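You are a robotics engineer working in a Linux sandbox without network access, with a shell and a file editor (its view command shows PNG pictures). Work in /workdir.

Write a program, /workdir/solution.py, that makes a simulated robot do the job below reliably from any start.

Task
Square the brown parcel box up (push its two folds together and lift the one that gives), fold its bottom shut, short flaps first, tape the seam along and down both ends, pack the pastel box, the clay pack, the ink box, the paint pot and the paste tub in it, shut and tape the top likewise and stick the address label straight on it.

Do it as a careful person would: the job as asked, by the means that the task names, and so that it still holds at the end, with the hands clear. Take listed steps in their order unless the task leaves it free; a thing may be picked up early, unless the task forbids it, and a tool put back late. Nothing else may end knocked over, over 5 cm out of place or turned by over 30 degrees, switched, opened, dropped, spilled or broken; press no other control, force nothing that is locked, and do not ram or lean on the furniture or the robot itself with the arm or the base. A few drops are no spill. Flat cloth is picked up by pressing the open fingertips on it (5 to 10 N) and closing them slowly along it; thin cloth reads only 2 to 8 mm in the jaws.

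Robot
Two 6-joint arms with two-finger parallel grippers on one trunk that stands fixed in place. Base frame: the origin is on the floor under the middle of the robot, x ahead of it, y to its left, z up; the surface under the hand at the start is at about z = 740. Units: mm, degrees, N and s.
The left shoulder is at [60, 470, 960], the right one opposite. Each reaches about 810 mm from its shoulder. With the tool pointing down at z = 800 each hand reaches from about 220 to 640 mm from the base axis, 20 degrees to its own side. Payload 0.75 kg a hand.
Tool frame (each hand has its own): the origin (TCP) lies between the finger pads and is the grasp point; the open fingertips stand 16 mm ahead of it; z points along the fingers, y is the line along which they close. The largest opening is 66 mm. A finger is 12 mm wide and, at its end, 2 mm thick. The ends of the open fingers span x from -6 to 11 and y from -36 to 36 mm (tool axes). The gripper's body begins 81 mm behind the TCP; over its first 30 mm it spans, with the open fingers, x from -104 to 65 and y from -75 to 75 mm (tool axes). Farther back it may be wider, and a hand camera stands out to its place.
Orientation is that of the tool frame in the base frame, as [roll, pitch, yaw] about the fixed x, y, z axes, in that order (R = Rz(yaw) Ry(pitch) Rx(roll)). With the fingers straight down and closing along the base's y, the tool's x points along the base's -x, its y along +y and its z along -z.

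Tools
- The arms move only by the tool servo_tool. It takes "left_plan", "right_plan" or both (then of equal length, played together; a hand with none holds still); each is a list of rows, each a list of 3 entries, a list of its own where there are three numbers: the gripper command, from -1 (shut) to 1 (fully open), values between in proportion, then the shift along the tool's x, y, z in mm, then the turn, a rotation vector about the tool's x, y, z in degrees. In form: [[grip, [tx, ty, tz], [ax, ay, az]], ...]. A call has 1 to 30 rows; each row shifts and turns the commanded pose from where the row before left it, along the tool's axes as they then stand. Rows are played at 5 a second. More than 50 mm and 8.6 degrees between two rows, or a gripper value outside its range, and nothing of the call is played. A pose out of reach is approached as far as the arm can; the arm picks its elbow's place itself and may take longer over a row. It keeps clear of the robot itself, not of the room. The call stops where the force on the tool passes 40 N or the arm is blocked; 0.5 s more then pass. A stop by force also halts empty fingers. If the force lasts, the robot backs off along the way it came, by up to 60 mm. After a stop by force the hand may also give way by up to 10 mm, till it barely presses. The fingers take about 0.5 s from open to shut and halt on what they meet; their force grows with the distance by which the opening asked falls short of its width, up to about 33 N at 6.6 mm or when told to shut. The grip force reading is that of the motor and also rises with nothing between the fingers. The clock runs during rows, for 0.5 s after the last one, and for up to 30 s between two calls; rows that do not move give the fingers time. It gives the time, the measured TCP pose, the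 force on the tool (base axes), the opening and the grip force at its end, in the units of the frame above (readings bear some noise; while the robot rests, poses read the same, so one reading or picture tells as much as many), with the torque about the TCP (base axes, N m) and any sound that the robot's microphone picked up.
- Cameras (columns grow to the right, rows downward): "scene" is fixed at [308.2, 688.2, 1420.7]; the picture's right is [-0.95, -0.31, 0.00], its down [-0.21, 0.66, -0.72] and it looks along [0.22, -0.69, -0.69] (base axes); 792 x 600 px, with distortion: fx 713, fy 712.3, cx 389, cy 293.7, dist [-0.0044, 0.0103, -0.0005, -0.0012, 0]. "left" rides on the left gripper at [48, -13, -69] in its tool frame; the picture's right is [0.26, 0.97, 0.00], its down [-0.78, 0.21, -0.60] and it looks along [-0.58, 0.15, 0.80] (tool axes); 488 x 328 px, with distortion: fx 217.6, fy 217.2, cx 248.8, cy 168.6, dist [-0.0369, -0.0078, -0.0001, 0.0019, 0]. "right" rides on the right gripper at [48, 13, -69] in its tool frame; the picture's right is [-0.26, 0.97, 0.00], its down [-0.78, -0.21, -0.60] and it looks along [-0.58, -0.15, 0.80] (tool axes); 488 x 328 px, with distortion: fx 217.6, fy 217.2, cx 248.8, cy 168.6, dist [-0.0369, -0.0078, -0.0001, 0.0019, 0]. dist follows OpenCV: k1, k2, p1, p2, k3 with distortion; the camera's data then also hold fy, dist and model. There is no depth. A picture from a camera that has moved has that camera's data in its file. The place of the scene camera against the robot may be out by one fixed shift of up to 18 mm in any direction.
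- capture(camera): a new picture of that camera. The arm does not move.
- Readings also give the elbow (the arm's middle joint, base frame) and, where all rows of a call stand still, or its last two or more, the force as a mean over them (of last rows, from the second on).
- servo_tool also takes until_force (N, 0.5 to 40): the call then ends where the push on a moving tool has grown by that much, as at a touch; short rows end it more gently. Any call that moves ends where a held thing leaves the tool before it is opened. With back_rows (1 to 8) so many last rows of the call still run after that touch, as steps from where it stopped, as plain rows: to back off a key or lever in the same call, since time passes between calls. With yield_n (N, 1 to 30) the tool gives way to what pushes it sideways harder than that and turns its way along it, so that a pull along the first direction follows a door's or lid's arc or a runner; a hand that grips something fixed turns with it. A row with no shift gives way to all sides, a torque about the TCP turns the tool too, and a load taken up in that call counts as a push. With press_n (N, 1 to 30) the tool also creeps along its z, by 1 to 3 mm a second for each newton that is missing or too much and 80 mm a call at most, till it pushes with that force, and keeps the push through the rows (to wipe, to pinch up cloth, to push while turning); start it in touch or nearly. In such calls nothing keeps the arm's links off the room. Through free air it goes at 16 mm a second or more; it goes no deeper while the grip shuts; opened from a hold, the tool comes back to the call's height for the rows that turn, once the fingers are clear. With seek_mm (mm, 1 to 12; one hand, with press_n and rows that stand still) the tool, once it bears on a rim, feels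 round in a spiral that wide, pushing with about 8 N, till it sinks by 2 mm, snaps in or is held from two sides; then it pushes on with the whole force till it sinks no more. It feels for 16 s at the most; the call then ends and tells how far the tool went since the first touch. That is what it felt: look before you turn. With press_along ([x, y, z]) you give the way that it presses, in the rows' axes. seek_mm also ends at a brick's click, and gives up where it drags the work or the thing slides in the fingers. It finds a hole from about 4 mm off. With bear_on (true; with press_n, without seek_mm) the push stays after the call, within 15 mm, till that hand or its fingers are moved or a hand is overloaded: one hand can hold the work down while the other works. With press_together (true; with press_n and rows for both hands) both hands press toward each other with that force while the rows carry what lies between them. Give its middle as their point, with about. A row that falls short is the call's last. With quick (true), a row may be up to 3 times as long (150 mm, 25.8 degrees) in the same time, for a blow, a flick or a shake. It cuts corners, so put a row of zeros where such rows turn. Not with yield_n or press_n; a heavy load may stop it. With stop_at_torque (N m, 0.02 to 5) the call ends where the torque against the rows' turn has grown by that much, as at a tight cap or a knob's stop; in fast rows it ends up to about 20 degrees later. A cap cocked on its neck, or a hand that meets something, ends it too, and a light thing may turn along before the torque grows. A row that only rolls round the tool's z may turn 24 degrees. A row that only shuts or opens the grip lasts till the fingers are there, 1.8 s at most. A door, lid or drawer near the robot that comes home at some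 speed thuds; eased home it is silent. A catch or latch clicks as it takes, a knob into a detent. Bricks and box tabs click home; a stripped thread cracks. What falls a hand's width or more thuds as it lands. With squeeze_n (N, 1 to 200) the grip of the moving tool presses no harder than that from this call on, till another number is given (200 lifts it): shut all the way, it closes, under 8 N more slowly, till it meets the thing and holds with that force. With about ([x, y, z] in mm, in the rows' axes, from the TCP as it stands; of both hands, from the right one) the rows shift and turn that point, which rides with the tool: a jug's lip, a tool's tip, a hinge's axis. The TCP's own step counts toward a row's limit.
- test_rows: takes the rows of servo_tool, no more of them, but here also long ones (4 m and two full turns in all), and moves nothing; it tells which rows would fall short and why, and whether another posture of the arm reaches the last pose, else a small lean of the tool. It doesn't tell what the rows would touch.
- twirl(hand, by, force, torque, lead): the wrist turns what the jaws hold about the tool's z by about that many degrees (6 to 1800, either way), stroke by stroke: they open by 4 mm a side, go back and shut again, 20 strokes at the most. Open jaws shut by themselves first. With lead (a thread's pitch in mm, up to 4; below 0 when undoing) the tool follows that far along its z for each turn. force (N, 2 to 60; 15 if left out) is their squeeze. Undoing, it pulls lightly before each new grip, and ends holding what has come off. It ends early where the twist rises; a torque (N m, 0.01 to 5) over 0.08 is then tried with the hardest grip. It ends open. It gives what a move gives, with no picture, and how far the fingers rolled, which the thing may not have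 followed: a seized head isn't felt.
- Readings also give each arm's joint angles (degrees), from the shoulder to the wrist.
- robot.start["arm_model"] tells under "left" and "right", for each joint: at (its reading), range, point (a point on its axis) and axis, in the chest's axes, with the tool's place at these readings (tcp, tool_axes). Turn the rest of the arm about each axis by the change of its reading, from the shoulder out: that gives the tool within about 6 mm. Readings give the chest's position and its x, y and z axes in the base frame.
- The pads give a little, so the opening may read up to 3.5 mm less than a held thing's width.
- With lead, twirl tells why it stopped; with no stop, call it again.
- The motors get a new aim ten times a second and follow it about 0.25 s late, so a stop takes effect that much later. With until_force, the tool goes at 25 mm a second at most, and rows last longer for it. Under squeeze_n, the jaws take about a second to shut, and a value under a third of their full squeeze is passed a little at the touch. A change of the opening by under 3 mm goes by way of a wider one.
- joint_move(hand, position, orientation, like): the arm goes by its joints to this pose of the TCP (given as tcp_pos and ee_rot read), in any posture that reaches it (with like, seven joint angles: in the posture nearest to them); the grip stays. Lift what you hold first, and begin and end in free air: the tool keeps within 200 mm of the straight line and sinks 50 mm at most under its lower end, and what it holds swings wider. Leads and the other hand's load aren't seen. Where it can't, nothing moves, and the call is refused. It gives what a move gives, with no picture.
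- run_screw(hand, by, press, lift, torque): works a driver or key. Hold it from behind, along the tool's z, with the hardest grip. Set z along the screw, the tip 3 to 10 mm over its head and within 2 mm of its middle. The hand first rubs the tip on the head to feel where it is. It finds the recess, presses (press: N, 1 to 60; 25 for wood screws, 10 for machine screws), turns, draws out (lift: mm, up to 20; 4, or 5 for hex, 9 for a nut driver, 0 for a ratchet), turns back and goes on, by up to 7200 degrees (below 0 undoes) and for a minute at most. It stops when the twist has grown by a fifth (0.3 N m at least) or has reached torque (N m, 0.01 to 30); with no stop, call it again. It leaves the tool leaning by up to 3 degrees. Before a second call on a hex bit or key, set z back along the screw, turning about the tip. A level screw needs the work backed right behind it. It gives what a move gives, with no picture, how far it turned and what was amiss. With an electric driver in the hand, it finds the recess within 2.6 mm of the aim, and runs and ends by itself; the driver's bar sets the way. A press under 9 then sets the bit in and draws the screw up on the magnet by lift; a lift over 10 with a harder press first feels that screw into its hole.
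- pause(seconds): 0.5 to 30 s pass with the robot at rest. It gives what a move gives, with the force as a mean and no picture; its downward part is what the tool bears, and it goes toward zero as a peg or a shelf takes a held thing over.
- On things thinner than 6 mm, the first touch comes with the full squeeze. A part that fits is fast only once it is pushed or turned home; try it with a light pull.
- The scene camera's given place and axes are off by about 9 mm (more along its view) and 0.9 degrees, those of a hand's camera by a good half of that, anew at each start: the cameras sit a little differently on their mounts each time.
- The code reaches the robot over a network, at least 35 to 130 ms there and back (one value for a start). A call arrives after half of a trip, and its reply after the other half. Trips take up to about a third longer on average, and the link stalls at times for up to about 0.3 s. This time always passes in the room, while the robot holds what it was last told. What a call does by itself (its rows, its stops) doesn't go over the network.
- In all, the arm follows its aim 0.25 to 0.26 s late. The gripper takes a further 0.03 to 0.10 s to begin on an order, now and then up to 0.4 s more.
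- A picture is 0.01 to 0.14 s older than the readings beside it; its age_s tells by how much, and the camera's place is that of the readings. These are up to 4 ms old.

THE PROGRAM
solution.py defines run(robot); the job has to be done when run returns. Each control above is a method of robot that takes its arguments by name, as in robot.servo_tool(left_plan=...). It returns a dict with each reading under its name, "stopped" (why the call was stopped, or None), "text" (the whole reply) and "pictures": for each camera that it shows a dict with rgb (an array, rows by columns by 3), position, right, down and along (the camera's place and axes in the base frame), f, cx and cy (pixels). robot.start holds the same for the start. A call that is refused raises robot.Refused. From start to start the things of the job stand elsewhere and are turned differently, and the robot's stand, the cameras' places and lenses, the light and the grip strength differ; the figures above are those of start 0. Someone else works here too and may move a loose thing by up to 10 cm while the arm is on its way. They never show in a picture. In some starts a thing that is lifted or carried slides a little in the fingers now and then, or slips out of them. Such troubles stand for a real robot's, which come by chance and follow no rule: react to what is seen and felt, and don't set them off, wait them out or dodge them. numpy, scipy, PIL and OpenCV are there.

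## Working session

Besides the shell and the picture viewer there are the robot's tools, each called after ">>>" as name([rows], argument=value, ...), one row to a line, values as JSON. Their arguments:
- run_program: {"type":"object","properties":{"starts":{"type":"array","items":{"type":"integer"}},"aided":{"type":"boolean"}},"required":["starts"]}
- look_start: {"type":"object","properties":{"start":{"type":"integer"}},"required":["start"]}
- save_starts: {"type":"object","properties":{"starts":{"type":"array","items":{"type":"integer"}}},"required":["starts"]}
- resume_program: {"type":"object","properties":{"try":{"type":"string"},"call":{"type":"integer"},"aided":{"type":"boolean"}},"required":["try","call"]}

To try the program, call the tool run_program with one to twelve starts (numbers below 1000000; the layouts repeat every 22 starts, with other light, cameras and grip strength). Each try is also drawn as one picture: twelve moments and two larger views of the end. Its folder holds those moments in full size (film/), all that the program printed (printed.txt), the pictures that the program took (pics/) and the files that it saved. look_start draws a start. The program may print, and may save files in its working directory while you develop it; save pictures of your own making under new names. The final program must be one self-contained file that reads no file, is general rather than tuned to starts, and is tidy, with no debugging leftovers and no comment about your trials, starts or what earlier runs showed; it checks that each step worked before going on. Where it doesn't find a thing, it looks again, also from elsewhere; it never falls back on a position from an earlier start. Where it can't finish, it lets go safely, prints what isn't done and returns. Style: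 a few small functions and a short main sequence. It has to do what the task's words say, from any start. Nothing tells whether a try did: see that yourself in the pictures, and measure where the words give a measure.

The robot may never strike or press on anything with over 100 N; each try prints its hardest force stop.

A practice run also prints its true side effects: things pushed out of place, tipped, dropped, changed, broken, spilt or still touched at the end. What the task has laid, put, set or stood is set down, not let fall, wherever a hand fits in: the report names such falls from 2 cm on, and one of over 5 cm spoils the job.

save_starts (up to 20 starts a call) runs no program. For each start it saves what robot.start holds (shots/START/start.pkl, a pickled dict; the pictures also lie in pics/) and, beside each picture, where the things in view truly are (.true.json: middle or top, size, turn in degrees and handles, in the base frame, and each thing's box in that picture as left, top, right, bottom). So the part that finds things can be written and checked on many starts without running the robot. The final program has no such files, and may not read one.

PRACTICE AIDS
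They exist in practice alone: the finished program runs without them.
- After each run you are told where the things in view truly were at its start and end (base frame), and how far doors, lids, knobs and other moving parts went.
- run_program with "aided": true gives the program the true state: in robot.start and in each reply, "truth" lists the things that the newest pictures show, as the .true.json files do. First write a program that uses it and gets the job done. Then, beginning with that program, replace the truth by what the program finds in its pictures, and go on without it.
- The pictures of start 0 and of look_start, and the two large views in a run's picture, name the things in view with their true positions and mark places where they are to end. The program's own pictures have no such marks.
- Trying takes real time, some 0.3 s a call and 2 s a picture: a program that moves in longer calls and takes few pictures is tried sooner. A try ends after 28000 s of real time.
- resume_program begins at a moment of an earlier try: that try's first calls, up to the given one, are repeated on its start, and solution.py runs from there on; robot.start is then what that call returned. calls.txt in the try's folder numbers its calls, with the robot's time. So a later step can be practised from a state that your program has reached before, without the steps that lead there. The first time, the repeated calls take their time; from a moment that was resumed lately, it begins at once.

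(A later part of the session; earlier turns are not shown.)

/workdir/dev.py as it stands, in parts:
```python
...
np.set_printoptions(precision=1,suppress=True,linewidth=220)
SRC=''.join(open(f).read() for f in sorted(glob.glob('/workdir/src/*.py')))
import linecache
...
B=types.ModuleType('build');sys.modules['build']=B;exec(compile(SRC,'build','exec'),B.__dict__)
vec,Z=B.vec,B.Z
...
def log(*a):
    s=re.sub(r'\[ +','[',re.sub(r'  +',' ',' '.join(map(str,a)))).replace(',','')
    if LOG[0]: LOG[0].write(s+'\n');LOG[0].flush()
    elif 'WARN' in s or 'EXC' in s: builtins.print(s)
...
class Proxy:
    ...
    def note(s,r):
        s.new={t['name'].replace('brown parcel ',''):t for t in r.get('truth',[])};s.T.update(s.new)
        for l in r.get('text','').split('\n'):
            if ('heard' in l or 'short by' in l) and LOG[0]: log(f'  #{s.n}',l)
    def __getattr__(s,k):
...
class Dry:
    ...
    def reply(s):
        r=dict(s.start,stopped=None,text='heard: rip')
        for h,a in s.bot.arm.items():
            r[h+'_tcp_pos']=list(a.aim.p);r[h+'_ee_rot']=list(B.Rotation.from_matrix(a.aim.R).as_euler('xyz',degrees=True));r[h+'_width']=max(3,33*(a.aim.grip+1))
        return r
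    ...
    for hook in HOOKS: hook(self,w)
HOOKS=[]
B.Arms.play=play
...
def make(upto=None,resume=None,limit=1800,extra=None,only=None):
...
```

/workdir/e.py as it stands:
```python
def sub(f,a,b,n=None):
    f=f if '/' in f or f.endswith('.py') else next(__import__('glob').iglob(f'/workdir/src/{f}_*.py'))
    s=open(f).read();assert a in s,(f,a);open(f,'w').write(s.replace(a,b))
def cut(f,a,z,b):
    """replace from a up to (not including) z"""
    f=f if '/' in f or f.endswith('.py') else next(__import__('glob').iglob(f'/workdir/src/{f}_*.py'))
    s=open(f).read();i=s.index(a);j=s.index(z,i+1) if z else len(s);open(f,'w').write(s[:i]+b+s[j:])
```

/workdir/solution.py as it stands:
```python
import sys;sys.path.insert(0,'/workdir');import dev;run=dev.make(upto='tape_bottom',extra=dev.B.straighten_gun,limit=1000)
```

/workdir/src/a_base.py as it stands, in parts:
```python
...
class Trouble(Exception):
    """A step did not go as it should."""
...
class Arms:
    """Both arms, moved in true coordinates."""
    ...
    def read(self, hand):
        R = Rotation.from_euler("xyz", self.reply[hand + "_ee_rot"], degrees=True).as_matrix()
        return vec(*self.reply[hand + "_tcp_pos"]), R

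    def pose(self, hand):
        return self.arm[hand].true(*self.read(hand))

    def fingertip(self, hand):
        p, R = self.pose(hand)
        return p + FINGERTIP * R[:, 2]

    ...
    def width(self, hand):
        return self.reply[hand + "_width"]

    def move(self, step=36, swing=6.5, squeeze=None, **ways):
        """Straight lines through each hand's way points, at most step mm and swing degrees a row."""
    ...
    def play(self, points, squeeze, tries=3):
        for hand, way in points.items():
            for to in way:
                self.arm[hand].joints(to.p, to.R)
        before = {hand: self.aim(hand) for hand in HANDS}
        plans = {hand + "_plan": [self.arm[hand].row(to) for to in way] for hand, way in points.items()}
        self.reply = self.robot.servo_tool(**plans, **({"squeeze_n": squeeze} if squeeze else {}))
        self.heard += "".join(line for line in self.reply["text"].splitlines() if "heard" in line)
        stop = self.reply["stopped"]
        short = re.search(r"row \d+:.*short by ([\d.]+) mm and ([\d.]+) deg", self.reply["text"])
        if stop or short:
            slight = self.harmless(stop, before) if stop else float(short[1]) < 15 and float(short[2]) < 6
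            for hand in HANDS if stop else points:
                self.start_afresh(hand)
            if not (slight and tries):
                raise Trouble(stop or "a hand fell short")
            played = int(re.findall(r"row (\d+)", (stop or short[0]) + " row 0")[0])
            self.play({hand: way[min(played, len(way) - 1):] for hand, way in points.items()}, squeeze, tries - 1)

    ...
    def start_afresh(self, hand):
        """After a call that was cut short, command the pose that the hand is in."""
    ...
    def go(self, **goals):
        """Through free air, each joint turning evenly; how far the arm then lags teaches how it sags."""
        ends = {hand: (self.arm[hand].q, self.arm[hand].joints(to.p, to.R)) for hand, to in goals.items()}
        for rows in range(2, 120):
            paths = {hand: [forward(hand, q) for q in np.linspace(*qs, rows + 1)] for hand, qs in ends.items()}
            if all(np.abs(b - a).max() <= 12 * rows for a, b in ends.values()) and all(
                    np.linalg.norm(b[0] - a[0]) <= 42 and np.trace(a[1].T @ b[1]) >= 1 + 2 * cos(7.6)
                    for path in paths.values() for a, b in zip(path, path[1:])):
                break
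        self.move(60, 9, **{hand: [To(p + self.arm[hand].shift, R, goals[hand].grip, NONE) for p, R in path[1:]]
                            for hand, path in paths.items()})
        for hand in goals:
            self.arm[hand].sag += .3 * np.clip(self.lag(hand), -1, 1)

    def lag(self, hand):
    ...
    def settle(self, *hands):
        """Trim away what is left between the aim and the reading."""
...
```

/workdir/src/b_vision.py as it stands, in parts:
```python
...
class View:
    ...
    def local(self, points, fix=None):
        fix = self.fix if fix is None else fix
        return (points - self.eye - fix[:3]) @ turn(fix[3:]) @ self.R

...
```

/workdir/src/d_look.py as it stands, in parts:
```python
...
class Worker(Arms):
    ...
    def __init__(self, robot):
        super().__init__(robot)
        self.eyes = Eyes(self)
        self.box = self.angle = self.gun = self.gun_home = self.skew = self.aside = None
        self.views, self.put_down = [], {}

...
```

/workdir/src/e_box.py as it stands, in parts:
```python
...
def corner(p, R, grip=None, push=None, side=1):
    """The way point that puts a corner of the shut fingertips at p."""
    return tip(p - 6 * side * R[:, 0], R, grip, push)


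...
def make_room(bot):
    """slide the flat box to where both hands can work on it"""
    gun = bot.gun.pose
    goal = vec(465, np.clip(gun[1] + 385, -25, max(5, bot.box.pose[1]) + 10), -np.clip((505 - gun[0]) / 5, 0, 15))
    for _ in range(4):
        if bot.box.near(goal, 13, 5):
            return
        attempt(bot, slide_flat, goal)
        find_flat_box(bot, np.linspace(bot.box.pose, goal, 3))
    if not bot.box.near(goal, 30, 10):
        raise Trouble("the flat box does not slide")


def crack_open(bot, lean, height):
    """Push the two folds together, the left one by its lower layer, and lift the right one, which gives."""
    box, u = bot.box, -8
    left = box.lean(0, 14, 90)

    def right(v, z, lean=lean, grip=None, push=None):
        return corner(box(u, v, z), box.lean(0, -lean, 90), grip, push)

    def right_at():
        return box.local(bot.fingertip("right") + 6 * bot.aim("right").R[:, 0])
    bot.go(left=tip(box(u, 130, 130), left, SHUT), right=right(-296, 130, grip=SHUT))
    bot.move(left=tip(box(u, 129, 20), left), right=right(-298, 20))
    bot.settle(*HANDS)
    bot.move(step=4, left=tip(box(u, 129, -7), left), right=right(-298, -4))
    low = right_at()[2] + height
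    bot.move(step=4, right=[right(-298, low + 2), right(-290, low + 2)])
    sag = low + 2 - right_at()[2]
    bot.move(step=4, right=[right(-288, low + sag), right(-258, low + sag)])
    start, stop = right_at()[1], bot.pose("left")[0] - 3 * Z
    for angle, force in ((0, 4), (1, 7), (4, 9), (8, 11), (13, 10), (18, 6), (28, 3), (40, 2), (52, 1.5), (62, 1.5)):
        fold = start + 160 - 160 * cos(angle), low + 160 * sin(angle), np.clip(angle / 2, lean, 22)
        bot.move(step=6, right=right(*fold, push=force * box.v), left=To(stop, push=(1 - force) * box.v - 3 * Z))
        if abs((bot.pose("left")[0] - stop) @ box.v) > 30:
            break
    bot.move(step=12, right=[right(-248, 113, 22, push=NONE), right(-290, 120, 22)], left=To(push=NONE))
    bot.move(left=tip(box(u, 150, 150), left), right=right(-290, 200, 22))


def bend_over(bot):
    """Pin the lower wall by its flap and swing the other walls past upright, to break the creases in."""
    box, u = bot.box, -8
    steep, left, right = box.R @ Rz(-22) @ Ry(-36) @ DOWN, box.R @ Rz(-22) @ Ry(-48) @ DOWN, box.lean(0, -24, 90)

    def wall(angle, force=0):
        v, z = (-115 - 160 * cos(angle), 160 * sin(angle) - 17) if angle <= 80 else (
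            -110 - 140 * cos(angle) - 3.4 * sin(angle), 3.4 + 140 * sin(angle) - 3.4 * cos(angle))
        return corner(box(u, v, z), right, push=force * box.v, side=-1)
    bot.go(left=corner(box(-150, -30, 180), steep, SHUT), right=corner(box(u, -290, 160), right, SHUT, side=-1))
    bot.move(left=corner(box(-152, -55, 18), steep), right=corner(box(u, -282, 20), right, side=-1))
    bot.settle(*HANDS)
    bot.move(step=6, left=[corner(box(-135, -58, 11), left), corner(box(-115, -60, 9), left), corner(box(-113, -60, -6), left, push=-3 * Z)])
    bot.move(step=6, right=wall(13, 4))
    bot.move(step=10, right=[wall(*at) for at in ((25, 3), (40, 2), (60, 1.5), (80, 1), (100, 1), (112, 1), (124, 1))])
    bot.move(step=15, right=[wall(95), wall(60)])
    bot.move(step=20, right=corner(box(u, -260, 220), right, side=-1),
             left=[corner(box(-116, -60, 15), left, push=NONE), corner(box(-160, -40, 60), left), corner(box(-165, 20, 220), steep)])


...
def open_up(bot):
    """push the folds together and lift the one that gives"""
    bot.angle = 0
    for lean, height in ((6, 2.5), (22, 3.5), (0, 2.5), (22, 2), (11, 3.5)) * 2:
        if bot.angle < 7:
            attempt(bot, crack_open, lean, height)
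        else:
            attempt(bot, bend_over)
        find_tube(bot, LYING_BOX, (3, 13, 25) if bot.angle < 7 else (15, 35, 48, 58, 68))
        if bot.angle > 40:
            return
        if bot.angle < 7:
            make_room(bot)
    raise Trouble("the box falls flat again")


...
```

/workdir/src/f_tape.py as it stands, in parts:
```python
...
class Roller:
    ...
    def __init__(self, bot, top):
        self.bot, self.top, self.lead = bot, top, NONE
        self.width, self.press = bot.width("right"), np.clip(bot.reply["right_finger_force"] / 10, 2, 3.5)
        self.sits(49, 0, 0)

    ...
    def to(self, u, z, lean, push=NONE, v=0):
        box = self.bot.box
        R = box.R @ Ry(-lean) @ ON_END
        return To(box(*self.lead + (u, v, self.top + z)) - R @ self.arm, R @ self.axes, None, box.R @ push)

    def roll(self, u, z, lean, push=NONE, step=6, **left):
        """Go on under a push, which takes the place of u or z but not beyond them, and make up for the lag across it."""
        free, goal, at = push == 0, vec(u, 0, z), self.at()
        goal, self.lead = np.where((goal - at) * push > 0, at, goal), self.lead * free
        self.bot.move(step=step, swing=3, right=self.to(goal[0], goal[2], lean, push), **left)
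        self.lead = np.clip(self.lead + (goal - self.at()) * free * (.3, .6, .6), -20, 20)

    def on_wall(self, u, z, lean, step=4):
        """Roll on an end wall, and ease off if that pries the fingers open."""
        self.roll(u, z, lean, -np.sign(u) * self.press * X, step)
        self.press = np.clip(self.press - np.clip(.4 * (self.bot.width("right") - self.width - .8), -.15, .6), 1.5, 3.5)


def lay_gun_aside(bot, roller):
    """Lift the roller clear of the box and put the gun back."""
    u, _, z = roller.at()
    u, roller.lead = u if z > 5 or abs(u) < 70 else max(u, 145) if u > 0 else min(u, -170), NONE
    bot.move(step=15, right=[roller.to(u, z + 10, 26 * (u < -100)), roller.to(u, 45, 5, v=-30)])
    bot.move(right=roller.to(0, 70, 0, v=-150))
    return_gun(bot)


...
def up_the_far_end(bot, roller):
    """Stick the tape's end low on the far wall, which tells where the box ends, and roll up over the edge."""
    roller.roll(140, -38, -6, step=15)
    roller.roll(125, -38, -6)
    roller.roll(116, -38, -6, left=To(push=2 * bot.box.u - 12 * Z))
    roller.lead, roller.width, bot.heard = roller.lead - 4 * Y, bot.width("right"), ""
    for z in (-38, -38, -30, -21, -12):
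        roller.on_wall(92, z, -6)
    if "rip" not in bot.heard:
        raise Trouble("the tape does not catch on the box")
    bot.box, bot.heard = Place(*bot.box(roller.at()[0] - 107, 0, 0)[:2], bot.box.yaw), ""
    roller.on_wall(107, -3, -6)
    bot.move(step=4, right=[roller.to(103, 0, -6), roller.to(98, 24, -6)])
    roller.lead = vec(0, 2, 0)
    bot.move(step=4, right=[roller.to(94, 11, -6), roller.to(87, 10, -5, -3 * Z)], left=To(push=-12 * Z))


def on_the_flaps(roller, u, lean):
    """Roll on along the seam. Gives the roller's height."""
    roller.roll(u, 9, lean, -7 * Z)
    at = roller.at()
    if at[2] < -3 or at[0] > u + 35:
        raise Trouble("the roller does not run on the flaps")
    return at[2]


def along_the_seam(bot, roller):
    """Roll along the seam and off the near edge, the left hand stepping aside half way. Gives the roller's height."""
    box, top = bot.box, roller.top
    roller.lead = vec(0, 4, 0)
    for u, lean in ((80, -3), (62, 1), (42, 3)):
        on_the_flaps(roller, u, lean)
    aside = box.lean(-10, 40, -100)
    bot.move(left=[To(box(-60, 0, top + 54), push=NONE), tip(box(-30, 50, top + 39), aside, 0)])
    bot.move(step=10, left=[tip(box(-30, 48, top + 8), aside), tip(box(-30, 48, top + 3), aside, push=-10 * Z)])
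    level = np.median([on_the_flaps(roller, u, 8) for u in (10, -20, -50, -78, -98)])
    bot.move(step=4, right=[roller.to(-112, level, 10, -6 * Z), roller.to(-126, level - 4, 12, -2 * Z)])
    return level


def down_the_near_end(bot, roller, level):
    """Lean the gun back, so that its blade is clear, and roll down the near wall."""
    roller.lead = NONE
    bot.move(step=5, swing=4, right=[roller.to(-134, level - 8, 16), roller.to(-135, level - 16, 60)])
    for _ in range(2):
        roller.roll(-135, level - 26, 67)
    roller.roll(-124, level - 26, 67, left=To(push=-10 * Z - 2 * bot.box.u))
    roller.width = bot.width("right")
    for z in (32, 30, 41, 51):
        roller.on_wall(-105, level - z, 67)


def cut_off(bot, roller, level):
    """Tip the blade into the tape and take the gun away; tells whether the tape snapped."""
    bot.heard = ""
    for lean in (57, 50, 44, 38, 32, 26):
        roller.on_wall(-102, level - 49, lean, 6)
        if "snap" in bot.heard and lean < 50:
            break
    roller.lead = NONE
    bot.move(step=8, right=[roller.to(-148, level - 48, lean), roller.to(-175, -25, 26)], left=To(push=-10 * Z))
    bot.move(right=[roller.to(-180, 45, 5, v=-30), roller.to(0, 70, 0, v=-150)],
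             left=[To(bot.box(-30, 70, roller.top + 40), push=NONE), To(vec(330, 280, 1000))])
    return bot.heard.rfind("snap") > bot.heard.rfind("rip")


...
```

View /tmp/m.png

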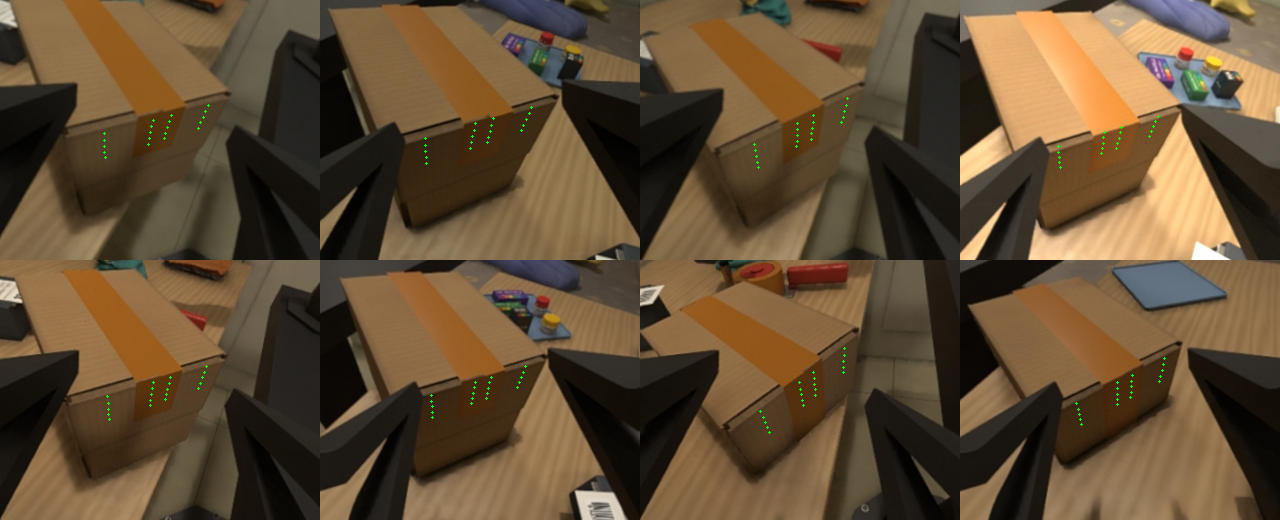

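```bash
cd /workdir && cat > /tmp/p.py <<'E'
from e import *
cut('e','def crack_open','def bend_over','''def right_fold(box, v, z, grip=None, push=None):
    return corner(box(-8, v, z), box.lean(0, -22, 90), grip, push)


def touch_folds(bot, lean, height):
    """Feel for the table, and set a fingertip's corner between the layers of each fold. Gives where the right one is."""
    def right_at():
        return box.local(bot.fingertip("right") + 6 * bot.aim("right").R[:, 0])[1:]
    box = bot.box
    left, right = box.lean(0, lean, 90), partial(right_fold, box)
    bot.go(left=tip(box(-8, 130, 130), left, SHUT), right=right(-296, 130, SHUT))
    bot.move(left=tip(box(-8, 129, 20), left), right=right(-297, 20))
    bot.settle(*HANDS)
    bot.move(step=4, left=tip(box(-8, 129, -5), left), right=right(-297, -4))
    low = right_at()[1] + height
    bot.move(step=4, right=[right(-298, low + 2), right(-289, low + 2)], left=To(bot.pose("left")[0] - 3 * Z - 6 * box.v, push=-2 * Z))
    sag = low + 2 - right_at()[1]
    bot.move(step=4, right=[right(-287, low + sag), right(-260, low + sag)])
    return right_at()[0], low


def crack_open(bot, lean, height):
    """Push the two folds together and lift the right one, which gives; if it does not, let it down again."""
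    def push(*stages, step=6):
        bot.move(step=step, left=[To(stop, push=(1 - force) * box.v - 2 * Z) for _, force in stages],
                 right=[right_fold(box, start + 160 - 160 * cos(angle), low + 160 * sin(angle), push=force * box.v)
                        for angle, force in stages])
        return (bot.fingertip("left") - bot.fingertip("right")) @ box.v
    box = bot.box
    start, low = touch_folds(bot, lean, height)
    stop = bot.pose("left")[0] - 3 * Z
    span = push((0, 4))
    if span > 372 and span - push((0, 6), (1, 7), (1, 7)) < 12:
        if span - push((3, 9), (5, 10), (8, 11), (13, 10), (18, 7), (28, 4), (40, 2), step=5) > 25:
            push((52, 1.5), (62, 1.5))
            bot.move(step=12, right=right_fold(box, -248, 113, push=NONE))
        else:
            push((28, 2), (10, 2), step=12)
    bot.move(step=12, right=To(bot.pose("right")[0] - 40 * box.v + 7 * Z, push=NONE), left=To(push=NONE))
    bot.move(left=To(box(-8, 150, 165)), right=right_fold(box, -290, 200))


''')
sub('e','((6, 2.5), (22, 3.5), (0, 2.5), (22, 2), (11, 3.5)) * 2','((18, 4), (18, 2.8), (15, 4.5), (21, 3.5), (18, 5.5)) * 2')
sub('e','''    gun = bot.gun.pose
    goal = vec(465, np.clip(gun[1] + 385, -25, max(5, bot.box.pose[1]) + 10), -np.clip((505 - gun[0]) / 5, 0, 15))
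''','''    gun = bot.gun.pose
    if bot.room is None:
        bot.room = vec(465, np.clip(gun[1] + 385, -25, max(5, bot.box.pose[1]) + 10), -np.clip((505 - gun[0]) / 5, 0, 15))
    goal = bot.room
''')
sub('d','self.box = self.angle','self.box = self.room = self.angle')
# desync
sub('a','''        stop = self.reply["stopped"]
''','''        stop = self.reply["stopped"] or "".join(re.findall(".*commanded pose is now the measured.*", self.reply["text"]))
''')
sub('a','''        for hand in goals:
            self.arm[hand].sag += .3 * np.clip(self.lag(hand), -1, 1)
''','''        astray = [hand for hand in goals if np.linalg.norm(self.pose(hand)[0] - self.aim(hand).p) > 25]
        for hand in goals:
            if hand in astray:
                self.start_afresh(hand)
            else:
                self.arm[hand].sag += .3 * np.clip(self.lag(hand), -1, 1)
        if astray:
            self.move(**{hand: goals[hand] for hand in astray})
''')
sub('dev.py',"'short by' in l)","'short by' in l or 'commanded' in l or 'back' in l or 'gave' in l)")
sub('dev.py',"HOOKS=[]","""sa0=B.Arms.start_afresh
B.Arms.start_afresh=lambda s,h:(log('  AFRESH',h,s.reply['text'][:300].replace('\\n','/')),sa0(s,h))
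HOOKS=[]""")
# tape
sub('f','''        self.width, self.press = bot.width("right"), np.clip(bot.reply["right_finger_force"] / 10, 2, 3.5)
''','''        self.strength = bot.reply["right_finger_force"]
        self.tilt = self.press = self.widest = 0
''')
sub('f','R = box.R @ Ry(-lean) @ ON_END','R = box.R @ Ry(-lean) @ Rx(-self.tilt) @ ON_END')
cut('f','    def on_wall','def lay_gun_aside','''    def face_wall(self, least, most, give):
        """Choose a push that the grip can bear, and by how much it may pry the fingers open."""
        self.press, self.widest = np.clip(self.strength * most / 33, least, most), self.bot.width("right") + give

    def on_wall(self, u, z, lean, step=4):
        self.roll(u, z, lean, -np.sign(u) * self.press * X, step)
        if self.bot.width("right") > self.widest:
            self.press = max(self.press - .3, 2.3)


''')
cut('f','''    roller.roll(140, -38''','''    if "rip" not''','''    low = -36 if roller.top == BOTTOM else -43
    roller.roll(140, low, -6, step=15)
    roller.roll(125, low, -6)
    roller.roll(116, low, -6, left=To(push=2 * bot.box.u - 12 * Z))
    roller.face_wall(3, 3.5, 1.9)
    roller.lead, bot.heard = roller.lead - 4 * Y, ""
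    for k in range(5):
        if k < 2 or "rip" not in bot.heard:
            roller.press += .4 * (k > 2)
            roller.on_wall(92, low + 3 * (k == 2) - 3 * (k == 3), -6)
    for z in (low + 9, -21, -12):
        roller.on_wall(92, z, -6)
''')
sub('f','''    roller.width = bot.width("right")
''','''    roller.face_wall(2.5, 3.3, 1.1)
''')
sub('f','''    bot.heard = ""
    for lean in (57''','''    bot.heard, roller.press = "", min(roller.press, 3)
    for lean in (57''')
sub('f','''    roller.lead = vec(0, 4, 0)
''','''    roller.lead, roller.tilt = vec(0, 4, 0), 1
''')
sub('f','''    roller.lead = NONE
    bot.move(step=5, swing=4''','''    roller.lead, roller.tilt = NONE, 2
    bot.move(step=5, swing=4''')
cut('f','def on_the_flaps','    at = roller.at()','''def on_the_flaps(roller, u, lean):
    """Roll on along the seam; if no tape comes off, the roller is running on its edge. Gives the roller's height."""
    rips, start = roller.bot.heard.count("rip"), roller.at()
    roller.roll(u, 9, lean, -7 * Z)
''')
sub('f','''        raise Trouble("the roller does not run on the flaps")
''','''        raise Trouble("the roller does not run on the flaps")
    if start[0] - at[0] > 12 and roller.bot.heard.count("rip") == rips:
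        roller.tilt = min(roller.tilt + 1.5, 4)
''')
E
PYTHONPATH=. python3 /tmp/p.py && NOMALLOC=1 python3 dry.py 14 20 2>&1 | cut -c1-140 | head -20; grep -h "short by" runs/09*/log.txt | head -2 | cut -c1-300
cat > mkdev.py <<'E'
import glob,sys,re
s=open('dev.py').read();SRC=''.join(open(f).read() for f in sorted(glob.glob('src/*.py')))
s=s.replace("SRC=''.join(open(f).read() for f in sorted(glob.glob('/workdir/src/*.py')))",'SRC='+repr(SRC))
open('solution.py','w').write(s+'run=make(%s)\n'%(sys.argv[1] if sys.argv[1:] else 'limit=2800'))
E
```

```text
-- 14
 WARN fold_long_flaps:20 {'arms': (0 12)}
 WARN fold_long_flaps:20 {'arms': (0 12)}
DONE 8s
sim s 822.4
-- 20
 WARN fold_long_flaps:20 {'arms': (0 12)}
 WARN fold_long_flaps:20 {'arms': (0 12)}
DONE 8s
sim s 852.8
 #78 left hand out of reach approached as far as the arm can: row 8 (row 8: the arm would meet the other arm; short by 6.0 mm and 2.0 degrees)
 #83 left hand out of reach approached as far as the arm can: row 13 (row 13: joint 4 at its end (1 is at the shoulder); short by 8.0 mm and 8.0 degrees)
```

```bash
cd /workdir && cat > /tmp/p.py <<'E'
from e import *
cut('a','        stop = self.reply["stopped"] or','        if stop or short','''        short = re.search(r"row \\d+:.*short by ([\\d.]+) mm and ([\\d.]+) deg", self.reply["text"])
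        stop = self.reply["stopped"] or not short and "".join(re.findall(".*pose is now the measured.*", self.reply["text"]))
''')
sub('e','if span > 372 and span - push','if span - push')
cut('f','    for k in range(5):','    for z in (low + 9','''    roller.on_wall(92, low, -6)
    for _ in range(3):
        roller.on_wall(92, low, -6)
        if "rip" in bot.heard:
            break
        roller.press += .3
''')
E
PYTHONPATH=. python3 /tmp/p.py && NOMALLOC=1 python3 dry.py 14 2>&1 | cut -c1-140 | tail -2; python3 mkdev.py; python3 -c "import solution"
```

```text
DONE 8s
sim s 822.4
```

>>> run_program(starts=[51,58,66,68,69,71,72,77,78,81,82,85], aided=true)

```text
start 51: the program ran to its end; ended at 1663 s after 891 calls; force stops 0; side effects: pc gun is still touched; picture: runs/096_start51/film.png
truly, at the start (base frame, mm): brown parcel box middle [480.0, -32.0, 742.0], turned -86.0 degrees; pastel box middle [655.0, 228.0, 757.0], turned -121.0 degrees; brown parcel box inside top [440.0, -35.0, 823.0], turned -86.0 degrees; clay pack middle [610.0, 309.0, 760.0], turned -121.0 degrees; ink box middle [544.0, 354.0, 773.0], turned -121.0 degrees; paint pot middle [555.0, 219.0, 769.0], turned -31.0 degrees; paste tub middle [495.0, 273.0, 764.0], turned -31.0 degrees; address label middle [721.0, -197.0, 815.0], turned -86.0 degrees; brown parcel box left bottom flap middle [395.0, -8.0, 748.0], turned to 0.0 degrees (shut 90.0, open 0.0); brown parcel box front bottom flap middle [393.0, -39.0, 742.0], turned to 0.0 degrees (shut 90.0, open 0.0); brown parcel box back bottom flap middle [405.0, -198.0, 751.0], turned to 0.0 degrees (shut 90.0, open 0.0); brown parcel box left wall middle [477.0, -2.0, 748.0], turned to 2.0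 degrees (shut 90.0, open 0.0); brown parcel box back wall middle [492.0, -192.0, 751.0], turned to 178.0 degrees (shut 90.0, open 0.0); brown parcel box left top flap middle [560.0, 4.0, 748.0], turned to 0.0 degrees (shut 90.0, open 0.0); brown parcel box front top flap middle [566.0, -26.0, 742.0], turned to 0.0 degrees (shut 90.0, open 0.0); brown parcel box back top flap middle [578.0, -185.0, 751.0], turned to 0.0 degrees (shut 90.0, open 0.0)
truly, at the end (base frame, mm): brown parcel box middle [440.0, 15.0, 787.0], turned -31.0 degrees; address label middle [721.0, -197.0, 815.0], turned -86.0 degrees; red tape gun middle [578.0, -378.0, 977.0], turned -5.0 degrees; brown parcel box left top flap middle [338.0, -18.0, 829.0], turned to 90.0 degrees (shut 90.0, open 0.0); brown parcel box right top flap middle [459.0, -92.0, 829.0], turned to 90.0 degrees (shut 90.0, open 0.0); brown parcel box left wall middle [303.0, 3.0, 787.0], turned to 89.2 degrees (shut 90.0, open 0.0); brown parcel box right wall middle [494.0, -113.0, 787.0], turned to 89.2 degrees (shut 90.0, open 0.0); brown parcel box front top flap middle [419.0, -19.0, 833.0], turned to 90.3 degrees (shut 90.0, open 0.0); goods tray middle [586.0, 270.0, 745.0], turned -121.0 degrees; brown parcel box back top flap middle [378.0, -91.0, 833.0], turned to 89.9 degrees (shut 90.0, open 0.0); label feeder middle [747.0, -195.0, 777.0], turned -86.0 degrees; teal t-shirt middle [724.0, -620.0, 775.0]; brown parcel box back wall middle [357.0, -125.0, 787.0], turned to 90.8 degrees (shut 90.0, open 0.0)
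truly, parts that move: brown parcel box left bottom flap turns from 90 (shut) to 0 (open) degrees: 0 at the start, 0 to 114 on the way, 89.7 at the end; brown parcel box front bottom flap turns from 90 (shut) to 0 (open) degrees: 0 at the start, -4.2 to 90.3 on the way, 90 at the end; brown parcel box back bottom flap turns from 90 (shut) to 0 (open) degrees: 0 at the start, -9.2 to 90.3 on the way, 90 at the end; brown parcel box left wall turns from 90 (shut) to 0 (open) degrees: 2 at the start, 2 to 124.2 on the way, 89.2 at the end; brown parcel box back wall turns from 90 (shut) to 0 (open) degrees: 178 at the start, 55.8 to 178 on the way, 90.8 at the end; brown parcel box left top flap turns from 90 (shut) to 0 (open) degrees: 0 at the start, -0.4 to 108.1 on the way, 90 at the end; brown parcel box front top flap turns from 90 (shut) to 0 (open) degrees: 0 at the start, 0 to 90.3 on the way, 90.3 at the end; brown parcel box back top flap turns from 90 (shut) to 0 (open) degrees: 0 at the start, -8.3 to 90.3 on the way, 89.9 at the end
Letting go to look again: the tape did not sound like one piece.
EXC tape_top SystemError('watchdog')

start 58: the program ran to its end; ended at 771 s after 393 calls; force stops 0; side effects: none; picture: runs/096_start58/film.png
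truly, at the start (base frame, mm): brown parcel box middle [465.0, 25.0, 742.0], turned -90.0 degrees; pastel box middle [519.0, 267.0, 757.0], turned 114.0 degrees; brown parcel box inside top [425.0, 25.0, 823.0], turned -90.0 degrees; clay pack middle [610.0, 259.0, 760.0], turned 114.0 degrees; ink box middle [685.0, 287.0, 773.0], turned 114.0 degrees; paint pot middle [568.0, 355.0, 769.0], turned -156.0 degrees; paste tub middle [647.0, 374.0, 764.0], turned -156.0 degrees; address label middle [679.0, -130.0, 815.0], turned -90.0 degrees; brown parcel box back bottom flap middle [379.0, -135.0, 751.0], turned to 0.0 degrees (shut 90.0, open 0.0); brown parcel box front bottom flap middle [379.0, 25.0, 742.0], turned to 0.0 degrees (shut 90.0, open 0.0); brown parcel box left bottom flap middle [383.0, 55.0, 748.0], turned to 0.0 degrees (shut 90.0, open 0.0); brown parcel box back wall middle [465.0, -135.0, 751.0], turned to 178.0 degrees (shut 90.0, open 0.0); brown parcel box left wall middle [465.0, 55.0, 748.0], turned to 2.0 degrees (shut 90.0, open 0.0); brown parcel box back top flap middle [551.0, -135.0, 751.0], turned to 0.0 degrees (shut 90.0, open 0.0); brown parcel box front top flap middle [551.0, 25.0, 742.0], turned to 0.0 degrees (shut 90.0, open 0.0); brown parcel box left top flap middle [547.0, 55.0, 748.0], turned to 0.0 degrees (shut 90.0, open 0.0)
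truly, at the end (base frame, mm): brown parcel box middle [457.0, 0.0, 866.0], turned 144.0 degrees; pastel box middle [519.0, 267.0, 757.0], turned 114.0 degrees; brown parcel box inside top [409.0, -67.0, 906.0], turned 144.0 degrees; clay pack middle [610.0, 259.0, 760.0], turned 114.0 degrees; ink box middle [685.0, 287.0, 773.0], turned 114.0 degrees; paint pot middle [568.0, 355.0, 769.0], turned -156.0 degrees; paste tub middle [647.0, 374.0, 764.0], turned -156.0 degrees; address label middle [679.0, -130.0, 815.0], turned -90.0 degrees; brown parcel box left bottom flap middle [466.0, -107.0, 908.0], turned to 90.0 degrees (shut 90.0, open 0.0); brown parcel box left wall middle [499.0, -132.0, 866.0], turned to 88.9 degrees (shut 90.0, open 0.0); brown parcel box right wall middle [317.0, 0.0, 866.0], turned to 88.9 degrees (shut 90.0, open 0.0); brown parcel box right bottom flap middle [350.0, -25.0, 908.0], turned to 90.0 degrees (shut 90.0, open 0.0); brown parcel box back bottom flap middle [383.0, -98.0, 912.0], turned to 89.7 degrees (shut 90.0, open 0.0); brown parcel box front bottom flap middle [433.0, -33.0, 912.0], turned to 90.3 degrees (shut 90.0, open 0.0); brown parcel box right top flap middle [318.0, 0.0, 784.0], turned to 0.1 degrees (shut 90.0, open 0.0); brown parcel box left top flap middle [499.0, -131.0, 784.0], turned to 0.1 degrees (shut 90.0, open 0.0)
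truly, parts that move: brown parcel box back bottom flap turns from 90 (shut) to 0 (open) degrees: 0 at the start, -10.3 to 90.3 on the way, 89.7 at the end; brown parcel box front bottom flap turns from 90 (shut) to 0 (open) degrees: 0 at the start, -4.5 to 90.3 on the way, 90.3 at the end; brown parcel box left bottom flap turns from 90 (shut) to 0 (open) degrees: 0 at the start, 0 to 113.8 on the way, 90 at the end; brown parcel box back wall turns from 90 (shut) to 0 (open) degrees: 178 at the start, 55.6 to 178 on the way, 91.1 at the end; brown parcel box left wall turns from 90 (shut) to 0 (open) degrees: 2 at the start, 2 to 124.4 on the way, 88.9 at the end; brown parcel box back top flap turns from 90 (shut) to 0 (open) degrees: 0 at the start, -2.3 to 2.5 on the way, -0.6 at the end; brown parcel box front top flap turns from 90 (shut) to 0 (open) degrees: 0 at the start, -1.8 to 2.7 on the way, 2 at the end; brown parcel box left top flap turns from 90 (shut) to 0 (open) degrees: 0 at the start, 0 to 1.1 on the way, 0.1 at the end
EXC tape_bottom Trouble('the tape does not stick from end to end')

start 66: the program ran to its end; ended at 970 s after 508 calls; force stops 0; side effects: none; picture: runs/096_start66/film.png
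truly, at the start (base frame, mm): brown parcel box middle [474.0, -17.0, 742.0], turned -87.0 degrees; pastel box middle [565.0, 349.0, 757.0], turned -66.0 degrees; brown parcel box inside top [435.0, -18.0, 823.0], turned -87.0 degrees; clay pack middle [474.0, 357.0, 760.0], turned -66.0 degrees; ink box middle [399.0, 329.0, 773.0], turned -66.0 degrees; paint pot middle [517.0, 261.0, 769.0], turned 24.0 degrees; paste tub middle [437.0, 242.0, 764.0], turned 24.0 degrees; address label middle [677.0, -245.0, 815.0], turned -107.0 degrees; goods tray middle [492.0, 316.0, 745.0], turned -66.0 degrees; brown parcel box front bottom flap middle [388.0, -21.0, 742.0], turned to 0.0 degrees (shut 90.0, open 0.0); brown parcel box left bottom flap middle [390.0, 10.0, 748.0], turned to 0.0 degrees (shut 90.0, open 0.0); brown parcel box back bottom flap middle [395.0, -180.0, 751.0], turned to 0.0 degrees (shut 90.0, open 0.0); brown parcel box right bottom flap middle [400.0, -210.0, 745.0], turned to -0.0 degrees (shut 90.0, open 0.0); brown parcel box left wall middle [473.0, 13.0, 748.0], turned to 2.0 degrees (shut 90.0, open 0.0); brown parcel box back wall middle [481.0, -176.0, 751.0], turned to 178.0 degrees (shut 90.0, open 0.0); brown parcel box left top flap middle [555.0, 17.0, 748.0], turned to 0.0 degrees (shut 90.0, open 0.0)
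truly, at the end (base frame, mm): brown parcel box middle [406.0, 125.0, 787.0], turned -6.0 degrees; address label middle [397.0, 3.0, 835.0], turned -97.0 degrees; red tape gun middle [503.0, -416.0, 769.0], turned -5.0 degrees; brown parcel box front top flap middle [401.0, 84.0, 833.0], turned to 90.2 degrees (shut 90.0, open 0.0); goods tray middle [492.0, 316.0, 745.0], turned -66.0 degrees; brown parcel box left top flap middle [327.0, 51.0, 829.0], turned to 89.9 degrees (shut 90.0, open 0.0); label feeder middle [702.0, -253.0, 777.0], turned -107.0 degrees; brown parcel box left wall middle [286.0, 55.0, 787.0], turned to 89.2 degrees (shut 90.0, open 0.0); teal t-shirt middle [674.0, -670.0, 775.0]; brown parcel box right top flap middle [468.0, 35.0, 829.0], turned to 89.9 degrees (shut 90.0, open 0.0); brown parcel box back top flap middle [394.0, 2.0, 833.0], turned to 90.0 degrees (shut 90.0, open 0.0); brown parcel box back wall middle [389.0, -38.0, 787.0], turned to 90.8 degrees (shut 90.0, open 0.0); brown parcel box right wall middle [509.0, 31.0, 787.0], turned to 89.2 degrees (shut 90.0, open 0.0); brown parcel box back bottom flap middle [394.0, 2.0, 742.0], turned to 90.0 degrees (shut 90.0, open 0.0)
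truly, parts that move: brown parcel box front bottom flap turns from 90 (shut) to 0 (open) degrees: 0 at the start, -4.2 to 90.3 on the way, 90 at the end; brown parcel box left bottom flap turns from 90 (shut) to 0 (open) degrees: 0 at the start, 0 to 112.5 on the way, 89.7 at the end; brown parcel box back bottom flap turns from 90 (shut) to 0 (open) degrees: 0 at the start, -11.6 to 90.3 on the way, 90 at the end; brown parcel box right bottom flap turns from 90 (shut) to 0 (open) degrees: -0 at the start, -1.5 to 108.4 on the way, 89.7 at the end; brown parcel box left wall turns from 90 (shut) to 0 (open) degrees: 2 at the start, 2 to 124.6 on the way, 89.2 at the end; brown parcel box back wall turns from 90 (shut) to 0 (open) degrees: 178 at the start, 55.4 to 178 on the way, 90.8 at the end; brown parcel box left top flap turns from 90 (shut) to 0 (open) degrees: 0 at the start, -1 to 108.4 on the way, 89.9 at the end; brown parcel box right wall turns from 90 (shut) to 0 (open) degrees: 2 at the start, 2 to 124.6 on the way, 89.2 at the end
DONE 1681s

start 68: the program ran to its end; ended at 1063 s after 561 calls; force stops 0; side effects: none; picture: runs/096_start68/film.png
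truly, at the start (base frame, mm): brown parcel box middle [465.0, -75.0, 742.0], turned -90.0 degrees; pastel box middle [557.0, 370.0, 757.0], turned -43.0 degrees; brown parcel box inside top [425.0, -75.0, 823.0], turned -90.0 degrees; clay pack middle [469.0, 343.0, 760.0], turned -43.0 degrees; ink box middle [411.0, 288.0, 773.0], turned -43.0 degrees; paint pot middle [546.0, 271.0, 769.0], turned 47.0 degrees; paste tub middle [480.0, 223.0, 764.0], turned 47.0 degrees; address label middle [679.0, -230.0, 815.0], turned -90.0 degrees; brown parcel box left bottom flap middle [383.0, -45.0, 748.0], turned to 0.0 degrees (shut 90.0, open 0.0); brown parcel box front bottom flap middle [379.0, -75.0, 742.0], turned to 0.0 degrees (shut 90.0, open 0.0); brown parcel box back bottom flap middle [379.0, -235.0, 751.0], turned to 0.0 degrees (shut 90.0, open 0.0); brown parcel box left wall middle [465.0, -45.0, 748.0], turned to 2.0 degrees (shut 90.0, open 0.0); brown parcel box back wall middle [465.0, -235.0, 751.0], turned to 178.0 degrees (shut 90.0, open 0.0); brown parcel box left top flap middle [547.0, -45.0, 748.0], turned to 0.0 degrees (shut 90.0, open 0.0); brown parcel box front top flap middle [551.0, -75.0, 742.0], turned to 0.0 degrees (shut 90.0, open 0.0); brown parcel box back top flap middle [551.0, -235.0, 751.0], turned to 0.0 degrees (shut 90.0, open 0.0)
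truly, at the end (base frame, mm): brown parcel box middle [407.0, 115.0, 787.0], turned -6.0 degrees; address label middle [400.0, -7.0, 835.0], turned -95.0 degrees; red tape gun middle [496.0, -442.0, 769.0], turned -7.0 degrees; brown parcel box front top flap middle [403.0, 75.0, 833.0], turned to 90.1 degrees (shut 90.0, open 0.0); goods tray middle [502.0, 312.0, 745.0], turned -43.0 degrees; brown parcel box left top flap middle [329.0, 41.0, 829.0], turned to 89.9 degrees (shut 90.0, open 0.0); teal t-shirt middle [674.0, -670.0, 775.0]; label feeder middle [705.0, -230.0, 777.0], turned -90.0 degrees; brown parcel box left wall middle [289.0, 45.0, 787.0], turned to 89.1 degrees (shut 90.0, open 0.0); brown parcel box right top flap middle [471.0, 26.0, 829.0], turned to 89.9 degrees (shut 90.0, open 0.0); brown parcel box back top flap middle [397.0, -7.0, 833.0], turned to 90.1 degrees (shut 90.0, open 0.0); brown parcel box back wall middle [393.0, -48.0, 787.0], turned to 90.9 degrees (shut 90.0, open 0.0); brown parcel box right wall middle [512.0, 23.0, 787.0], turned to 89.1 degrees (shut 90.0, open 0.0)
truly, parts that move: brown parcel box left bottom flap turns from 90 (shut) to 0 (open) degrees: 0 at the start, 0 to 112.7 on the way, 89.7 at the end; brown parcel box front bottom flap turns from 90 (shut) to 0 (open) degrees: 0 at the start, -4.6 to 90.3 on the way, 90 at the end; brown parcel box back bottom flap turns from 90 (shut) to 0 (open) degrees: 0 at the start, -9.6 to 90.3 on the way, 90 at the end; brown parcel box left wall turns from 90 (shut) to 0 (open) degrees: 2 at the start, 2 to 123.1 on the way, 89.1 at the end; brown parcel box back wall turns from 90 (shut) to 0 (open) degrees: 178 at the start, 56.9 to 178 on the way, 90.9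 at the end; brown parcel box left top flap turns from 90 (shut) to 0 (open) degrees: 0 at the start, -0.6 to 107.1 on the way, 89.9 at the end; brown parcel box front top flap turns from 90 (shut) to 0 (open) degrees: 0 at the start, -1.7 to 90.3 on the way, 90.1 at the end; brown parcel box back top flap turns from 90 (shut) to 0 (open) degrees: 0 at the start, -3.1 to 90.3 on the way, 90.1 at the end
Letting go to look again: stopped in row 2 (left hand): the held thing left the tool; the commanded pose is now the measured one.
DONE 1727s

start 69: the program ran to its end; ended at 775 s after 405 calls; force stops 0; side effects: none; picture: runs/096_start69/film.png
truly, at the start (base frame, mm): brown parcel box middle [399.0, -77.0, 742.0], turned -96.0 degrees; pastel box middle [339.0, 301.0, 757.0], turned 79.0 degrees; brown parcel box inside top [360.0, -73.0, 823.0], turned -96.0 degrees; clay pack middle [409.0, 242.0, 760.0], turned 79.0 degrees; ink box middle [487.0, 222.0, 773.0], turned 79.0 degrees; paint pot middle [429.0, 345.0, 769.0], turned 169.0 degrees; paste tub middle [505.0, 315.0, 764.0], turned 169.0 degrees; address label middle [617.0, -337.0, 815.0], turned -100.0 degrees; brown parcel box left bottom flap middle [320.0, -39.0, 748.0], turned to 0.0 degrees (shut 90.0, open 0.0); brown parcel box front bottom flap middle [313.0, -68.0, 742.0], turned to 0.0 degrees (shut 90.0, open 0.0); goods tray middle [418.0, 286.0, 745.0], turned 79.0 degrees; brown parcel box left wall middle [402.0, -47.0, 748.0], turned to 2.0 degrees (shut 90.0, open 0.0); brown parcel box back bottom flap middle [297.0, -227.0, 751.0], turned to 0.0 degrees (shut 90.0, open 0.0); brown parcel box back wall middle [383.0, -236.0, 751.0], turned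 to 178.0 degrees (shut 90.0, open 0.0); brown parcel box left top flap middle [484.0, -55.0, 748.0], turned to 0.0 degrees (shut 90.0, open 0.0); brown parcel box front top flap middle [485.0, -85.0, 742.0], turned to 0.0 degrees (shut 90.0, open 0.0)
truly, at the end (base frame, mm): brown parcel box middle [445.0, -20.0, 866.0], turned 144.0 degrees; pastel box middle [339.0, 301.0, 757.0], turned 79.0 degrees; brown parcel box inside top [397.0, -86.0, 906.0], turned 144.0 degrees; clay pack middle [409.0, 242.0, 760.0], turned 79.0 degrees; ink box middle [487.0, 222.0, 773.0], turned 79.0 degrees; paint pot middle [429.0, 345.0, 769.0], turned 169.0 degrees; paste tub middle [505.0, 315.0, 764.0], turned 169.0 degrees; address label middle [617.0, -337.0, 815.0], turned -100.0 degrees; brown parcel box left bottom flap middle [453.0, -127.0, 908.0], turned to 90.0 degrees (shut 90.0, open 0.0); brown parcel box left wall middle [486.0, -151.0, 866.0], turned to 89.0 degrees (shut 90.0, open 0.0); brown parcel box right wall middle [305.0, -20.0, 866.0], turned to 89.0 degrees (shut 90.0, open 0.0); brown parcel box right bottom flap middle [338.0, -44.0, 908.0], turned to 90.0 degrees (shut 90.0, open 0.0); brown parcel box back bottom flap middle [370.0, -118.0, 912.0], turned to 90.0 degrees (shut 90.0, open 0.0); brown parcel box front bottom flap middle [421.0, -53.0, 912.0], turned to 90.3 degrees (shut 90.0, open 0.0); brown parcel box right top flap middle [305.0, -20.0, 784.0], turned to 0.4 degrees (shut 90.0, open 0.0); brown parcel box left top flap middle [486.0, -151.0, 784.0], turned to 0.0 degrees (shut 90.0, open 0.0)
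truly, parts that move: brown parcel box left bottom flap turns from 90 (shut) to 0 (open) degrees: 0 at the start, 0 to 114.2 on the way, 90 at the end; brown parcel box front bottom flap turns from 90 (shut) to 0 (open) degrees: 0 at the start, -4.1 to 90.3 on the way, 90.3 at the end; brown parcel box left wall turns from 90 (shut) to 0 (open) degrees: 2 at the start, 2 to 123.4 on the way, 89 at the end; brown parcel box back bottom flap turns from 90 (shut) to 0 (open) degrees: 0 at the start, -10.1 to 90.3 on the way, 90 at the end; brown parcel box back wall turns from 90 (shut) to 0 (open) degrees: 178 at the start, 56.6 to 178 on the way, 91 at the end; brown parcel box left top flap turns from 90 (shut) to 0 (open) degrees: 0 at the start, 0 to 0 on the way, 0 at the end; brown parcel box front top flap turns from 90 (shut) to 0 (open) degrees: 0 at the start, -2.6 to 7 on the way, 1.9 at the end; brown parcel box right bottom flap turns from 90 (shut) to 0 (open) degrees: -0 at the start, -1.5 to 108.4 on the way, 90 at the end
Letting go to look again: the roller does not run on the flaps.
Letting go to look again: the roller does not run on the flaps.
EXC tape_bottom Trouble('the tape does not stick from end to end')

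start 71: the program ran to its end; ended at 739 s after 382 calls; force stops 0; side effects: none; picture: runs/096_start71/film.png
truly, at the start (base frame, mm): brown parcel box middle [470.0, -33.0, 742.0], turned -109.0 degrees; pastel box middle [528.0, 401.0, 757.0], turned -46.0 degrees; brown parcel box inside top [432.0, -21.0, 823.0], turned -109.0 degrees; clay pack middle [439.0, 378.0, 760.0], turned -46.0 degrees; ink box middle [378.0, 326.0, 773.0], turned -46.0 degrees; paint pot middle [512.0, 302.0, 769.0], turned 44.0 degrees; paste tub middle [444.0, 257.0, 764.0], turned 44.0 degrees; address label middle [682.0, -229.0, 815.0], turned -84.0 degrees; brown parcel box back bottom flap middle [337.0, -157.0, 751.0], turned to 0.0 degrees (shut 90.0, open 0.0); brown parcel box front bottom flap middle [388.0, -6.0, 742.0], turned to 0.0 degrees (shut 90.0, open 0.0); brown parcel box left bottom flap middle [402.0, 22.0, 748.0], turned to 0.0 degrees (shut 90.0, open 0.0); brown parcel box back wall middle [419.0, -185.0, 751.0], turned to 178.0 degrees (shut 90.0, open 0.0); brown parcel box left wall middle [480.0, -5.0, 748.0], turned to 2.0 degrees (shut 90.0, open 0.0); goods tray middle [471.0, 345.0, 745.0], turned -46.0 degrees; brown parcel box back top flap middle [501.0, -212.0, 751.0], turned to 0.0 degrees (shut 90.0, open 0.0); brown parcel box front top flap middle [552.0, -61.0, 742.0], turned to 0.0 degrees (shut 90.0, open 0.0)
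truly, at the end (base frame, mm): brown parcel box middle [437.0, 6.0, 866.0], turned 146.0 degrees; pastel box middle [528.0, 401.0, 757.0], turned -46.0 degrees; brown parcel box inside top [392.0, -62.0, 906.0], turned 146.0 degrees; clay pack middle [439.0, 378.0, 760.0], turned -46.0 degrees; ink box middle [378.0, 326.0, 773.0], turned -46.0 degrees; paint pot middle [512.0, 302.0, 769.0], turned 44.0 degrees; paste tub middle [444.0, 257.0, 764.0], turned 44.0 degrees; address label middle [682.0, -229.0, 815.0], turned -84.0 degrees; brown parcel box left bottom flap middle [450.0, -100.0, 908.0], turned to 90.0 degrees (shut 90.0, open 0.0); brown parcel box left wall middle [483.0, -123.0, 866.0], turned to 88.7 degrees (shut 90.0, open 0.0); brown parcel box right wall middle [297.0, 1.0, 866.0], turned to 88.7 degrees (shut 90.0, open 0.0); brown parcel box right bottom flap middle [331.0, -22.0, 908.0], turned to 90.0 degrees (shut 90.0, open 0.0); brown parcel box back bottom flap middle [366.0, -94.0, 912.0], turned to 90.0 degrees (shut 90.0, open 0.0); brown parcel box front bottom flap middle [415.0, -28.0, 912.0], turned to 90.3 degrees (shut 90.0, open 0.0); brown parcel box left top flap middle [483.0, -123.0, 784.0], turned to 0.0 degrees (shut 90.0, open 0.0); brown parcel box back wall middle [343.0, -128.0, 866.0], turned to 91.3 degrees (shut 90.0, open 0.0)
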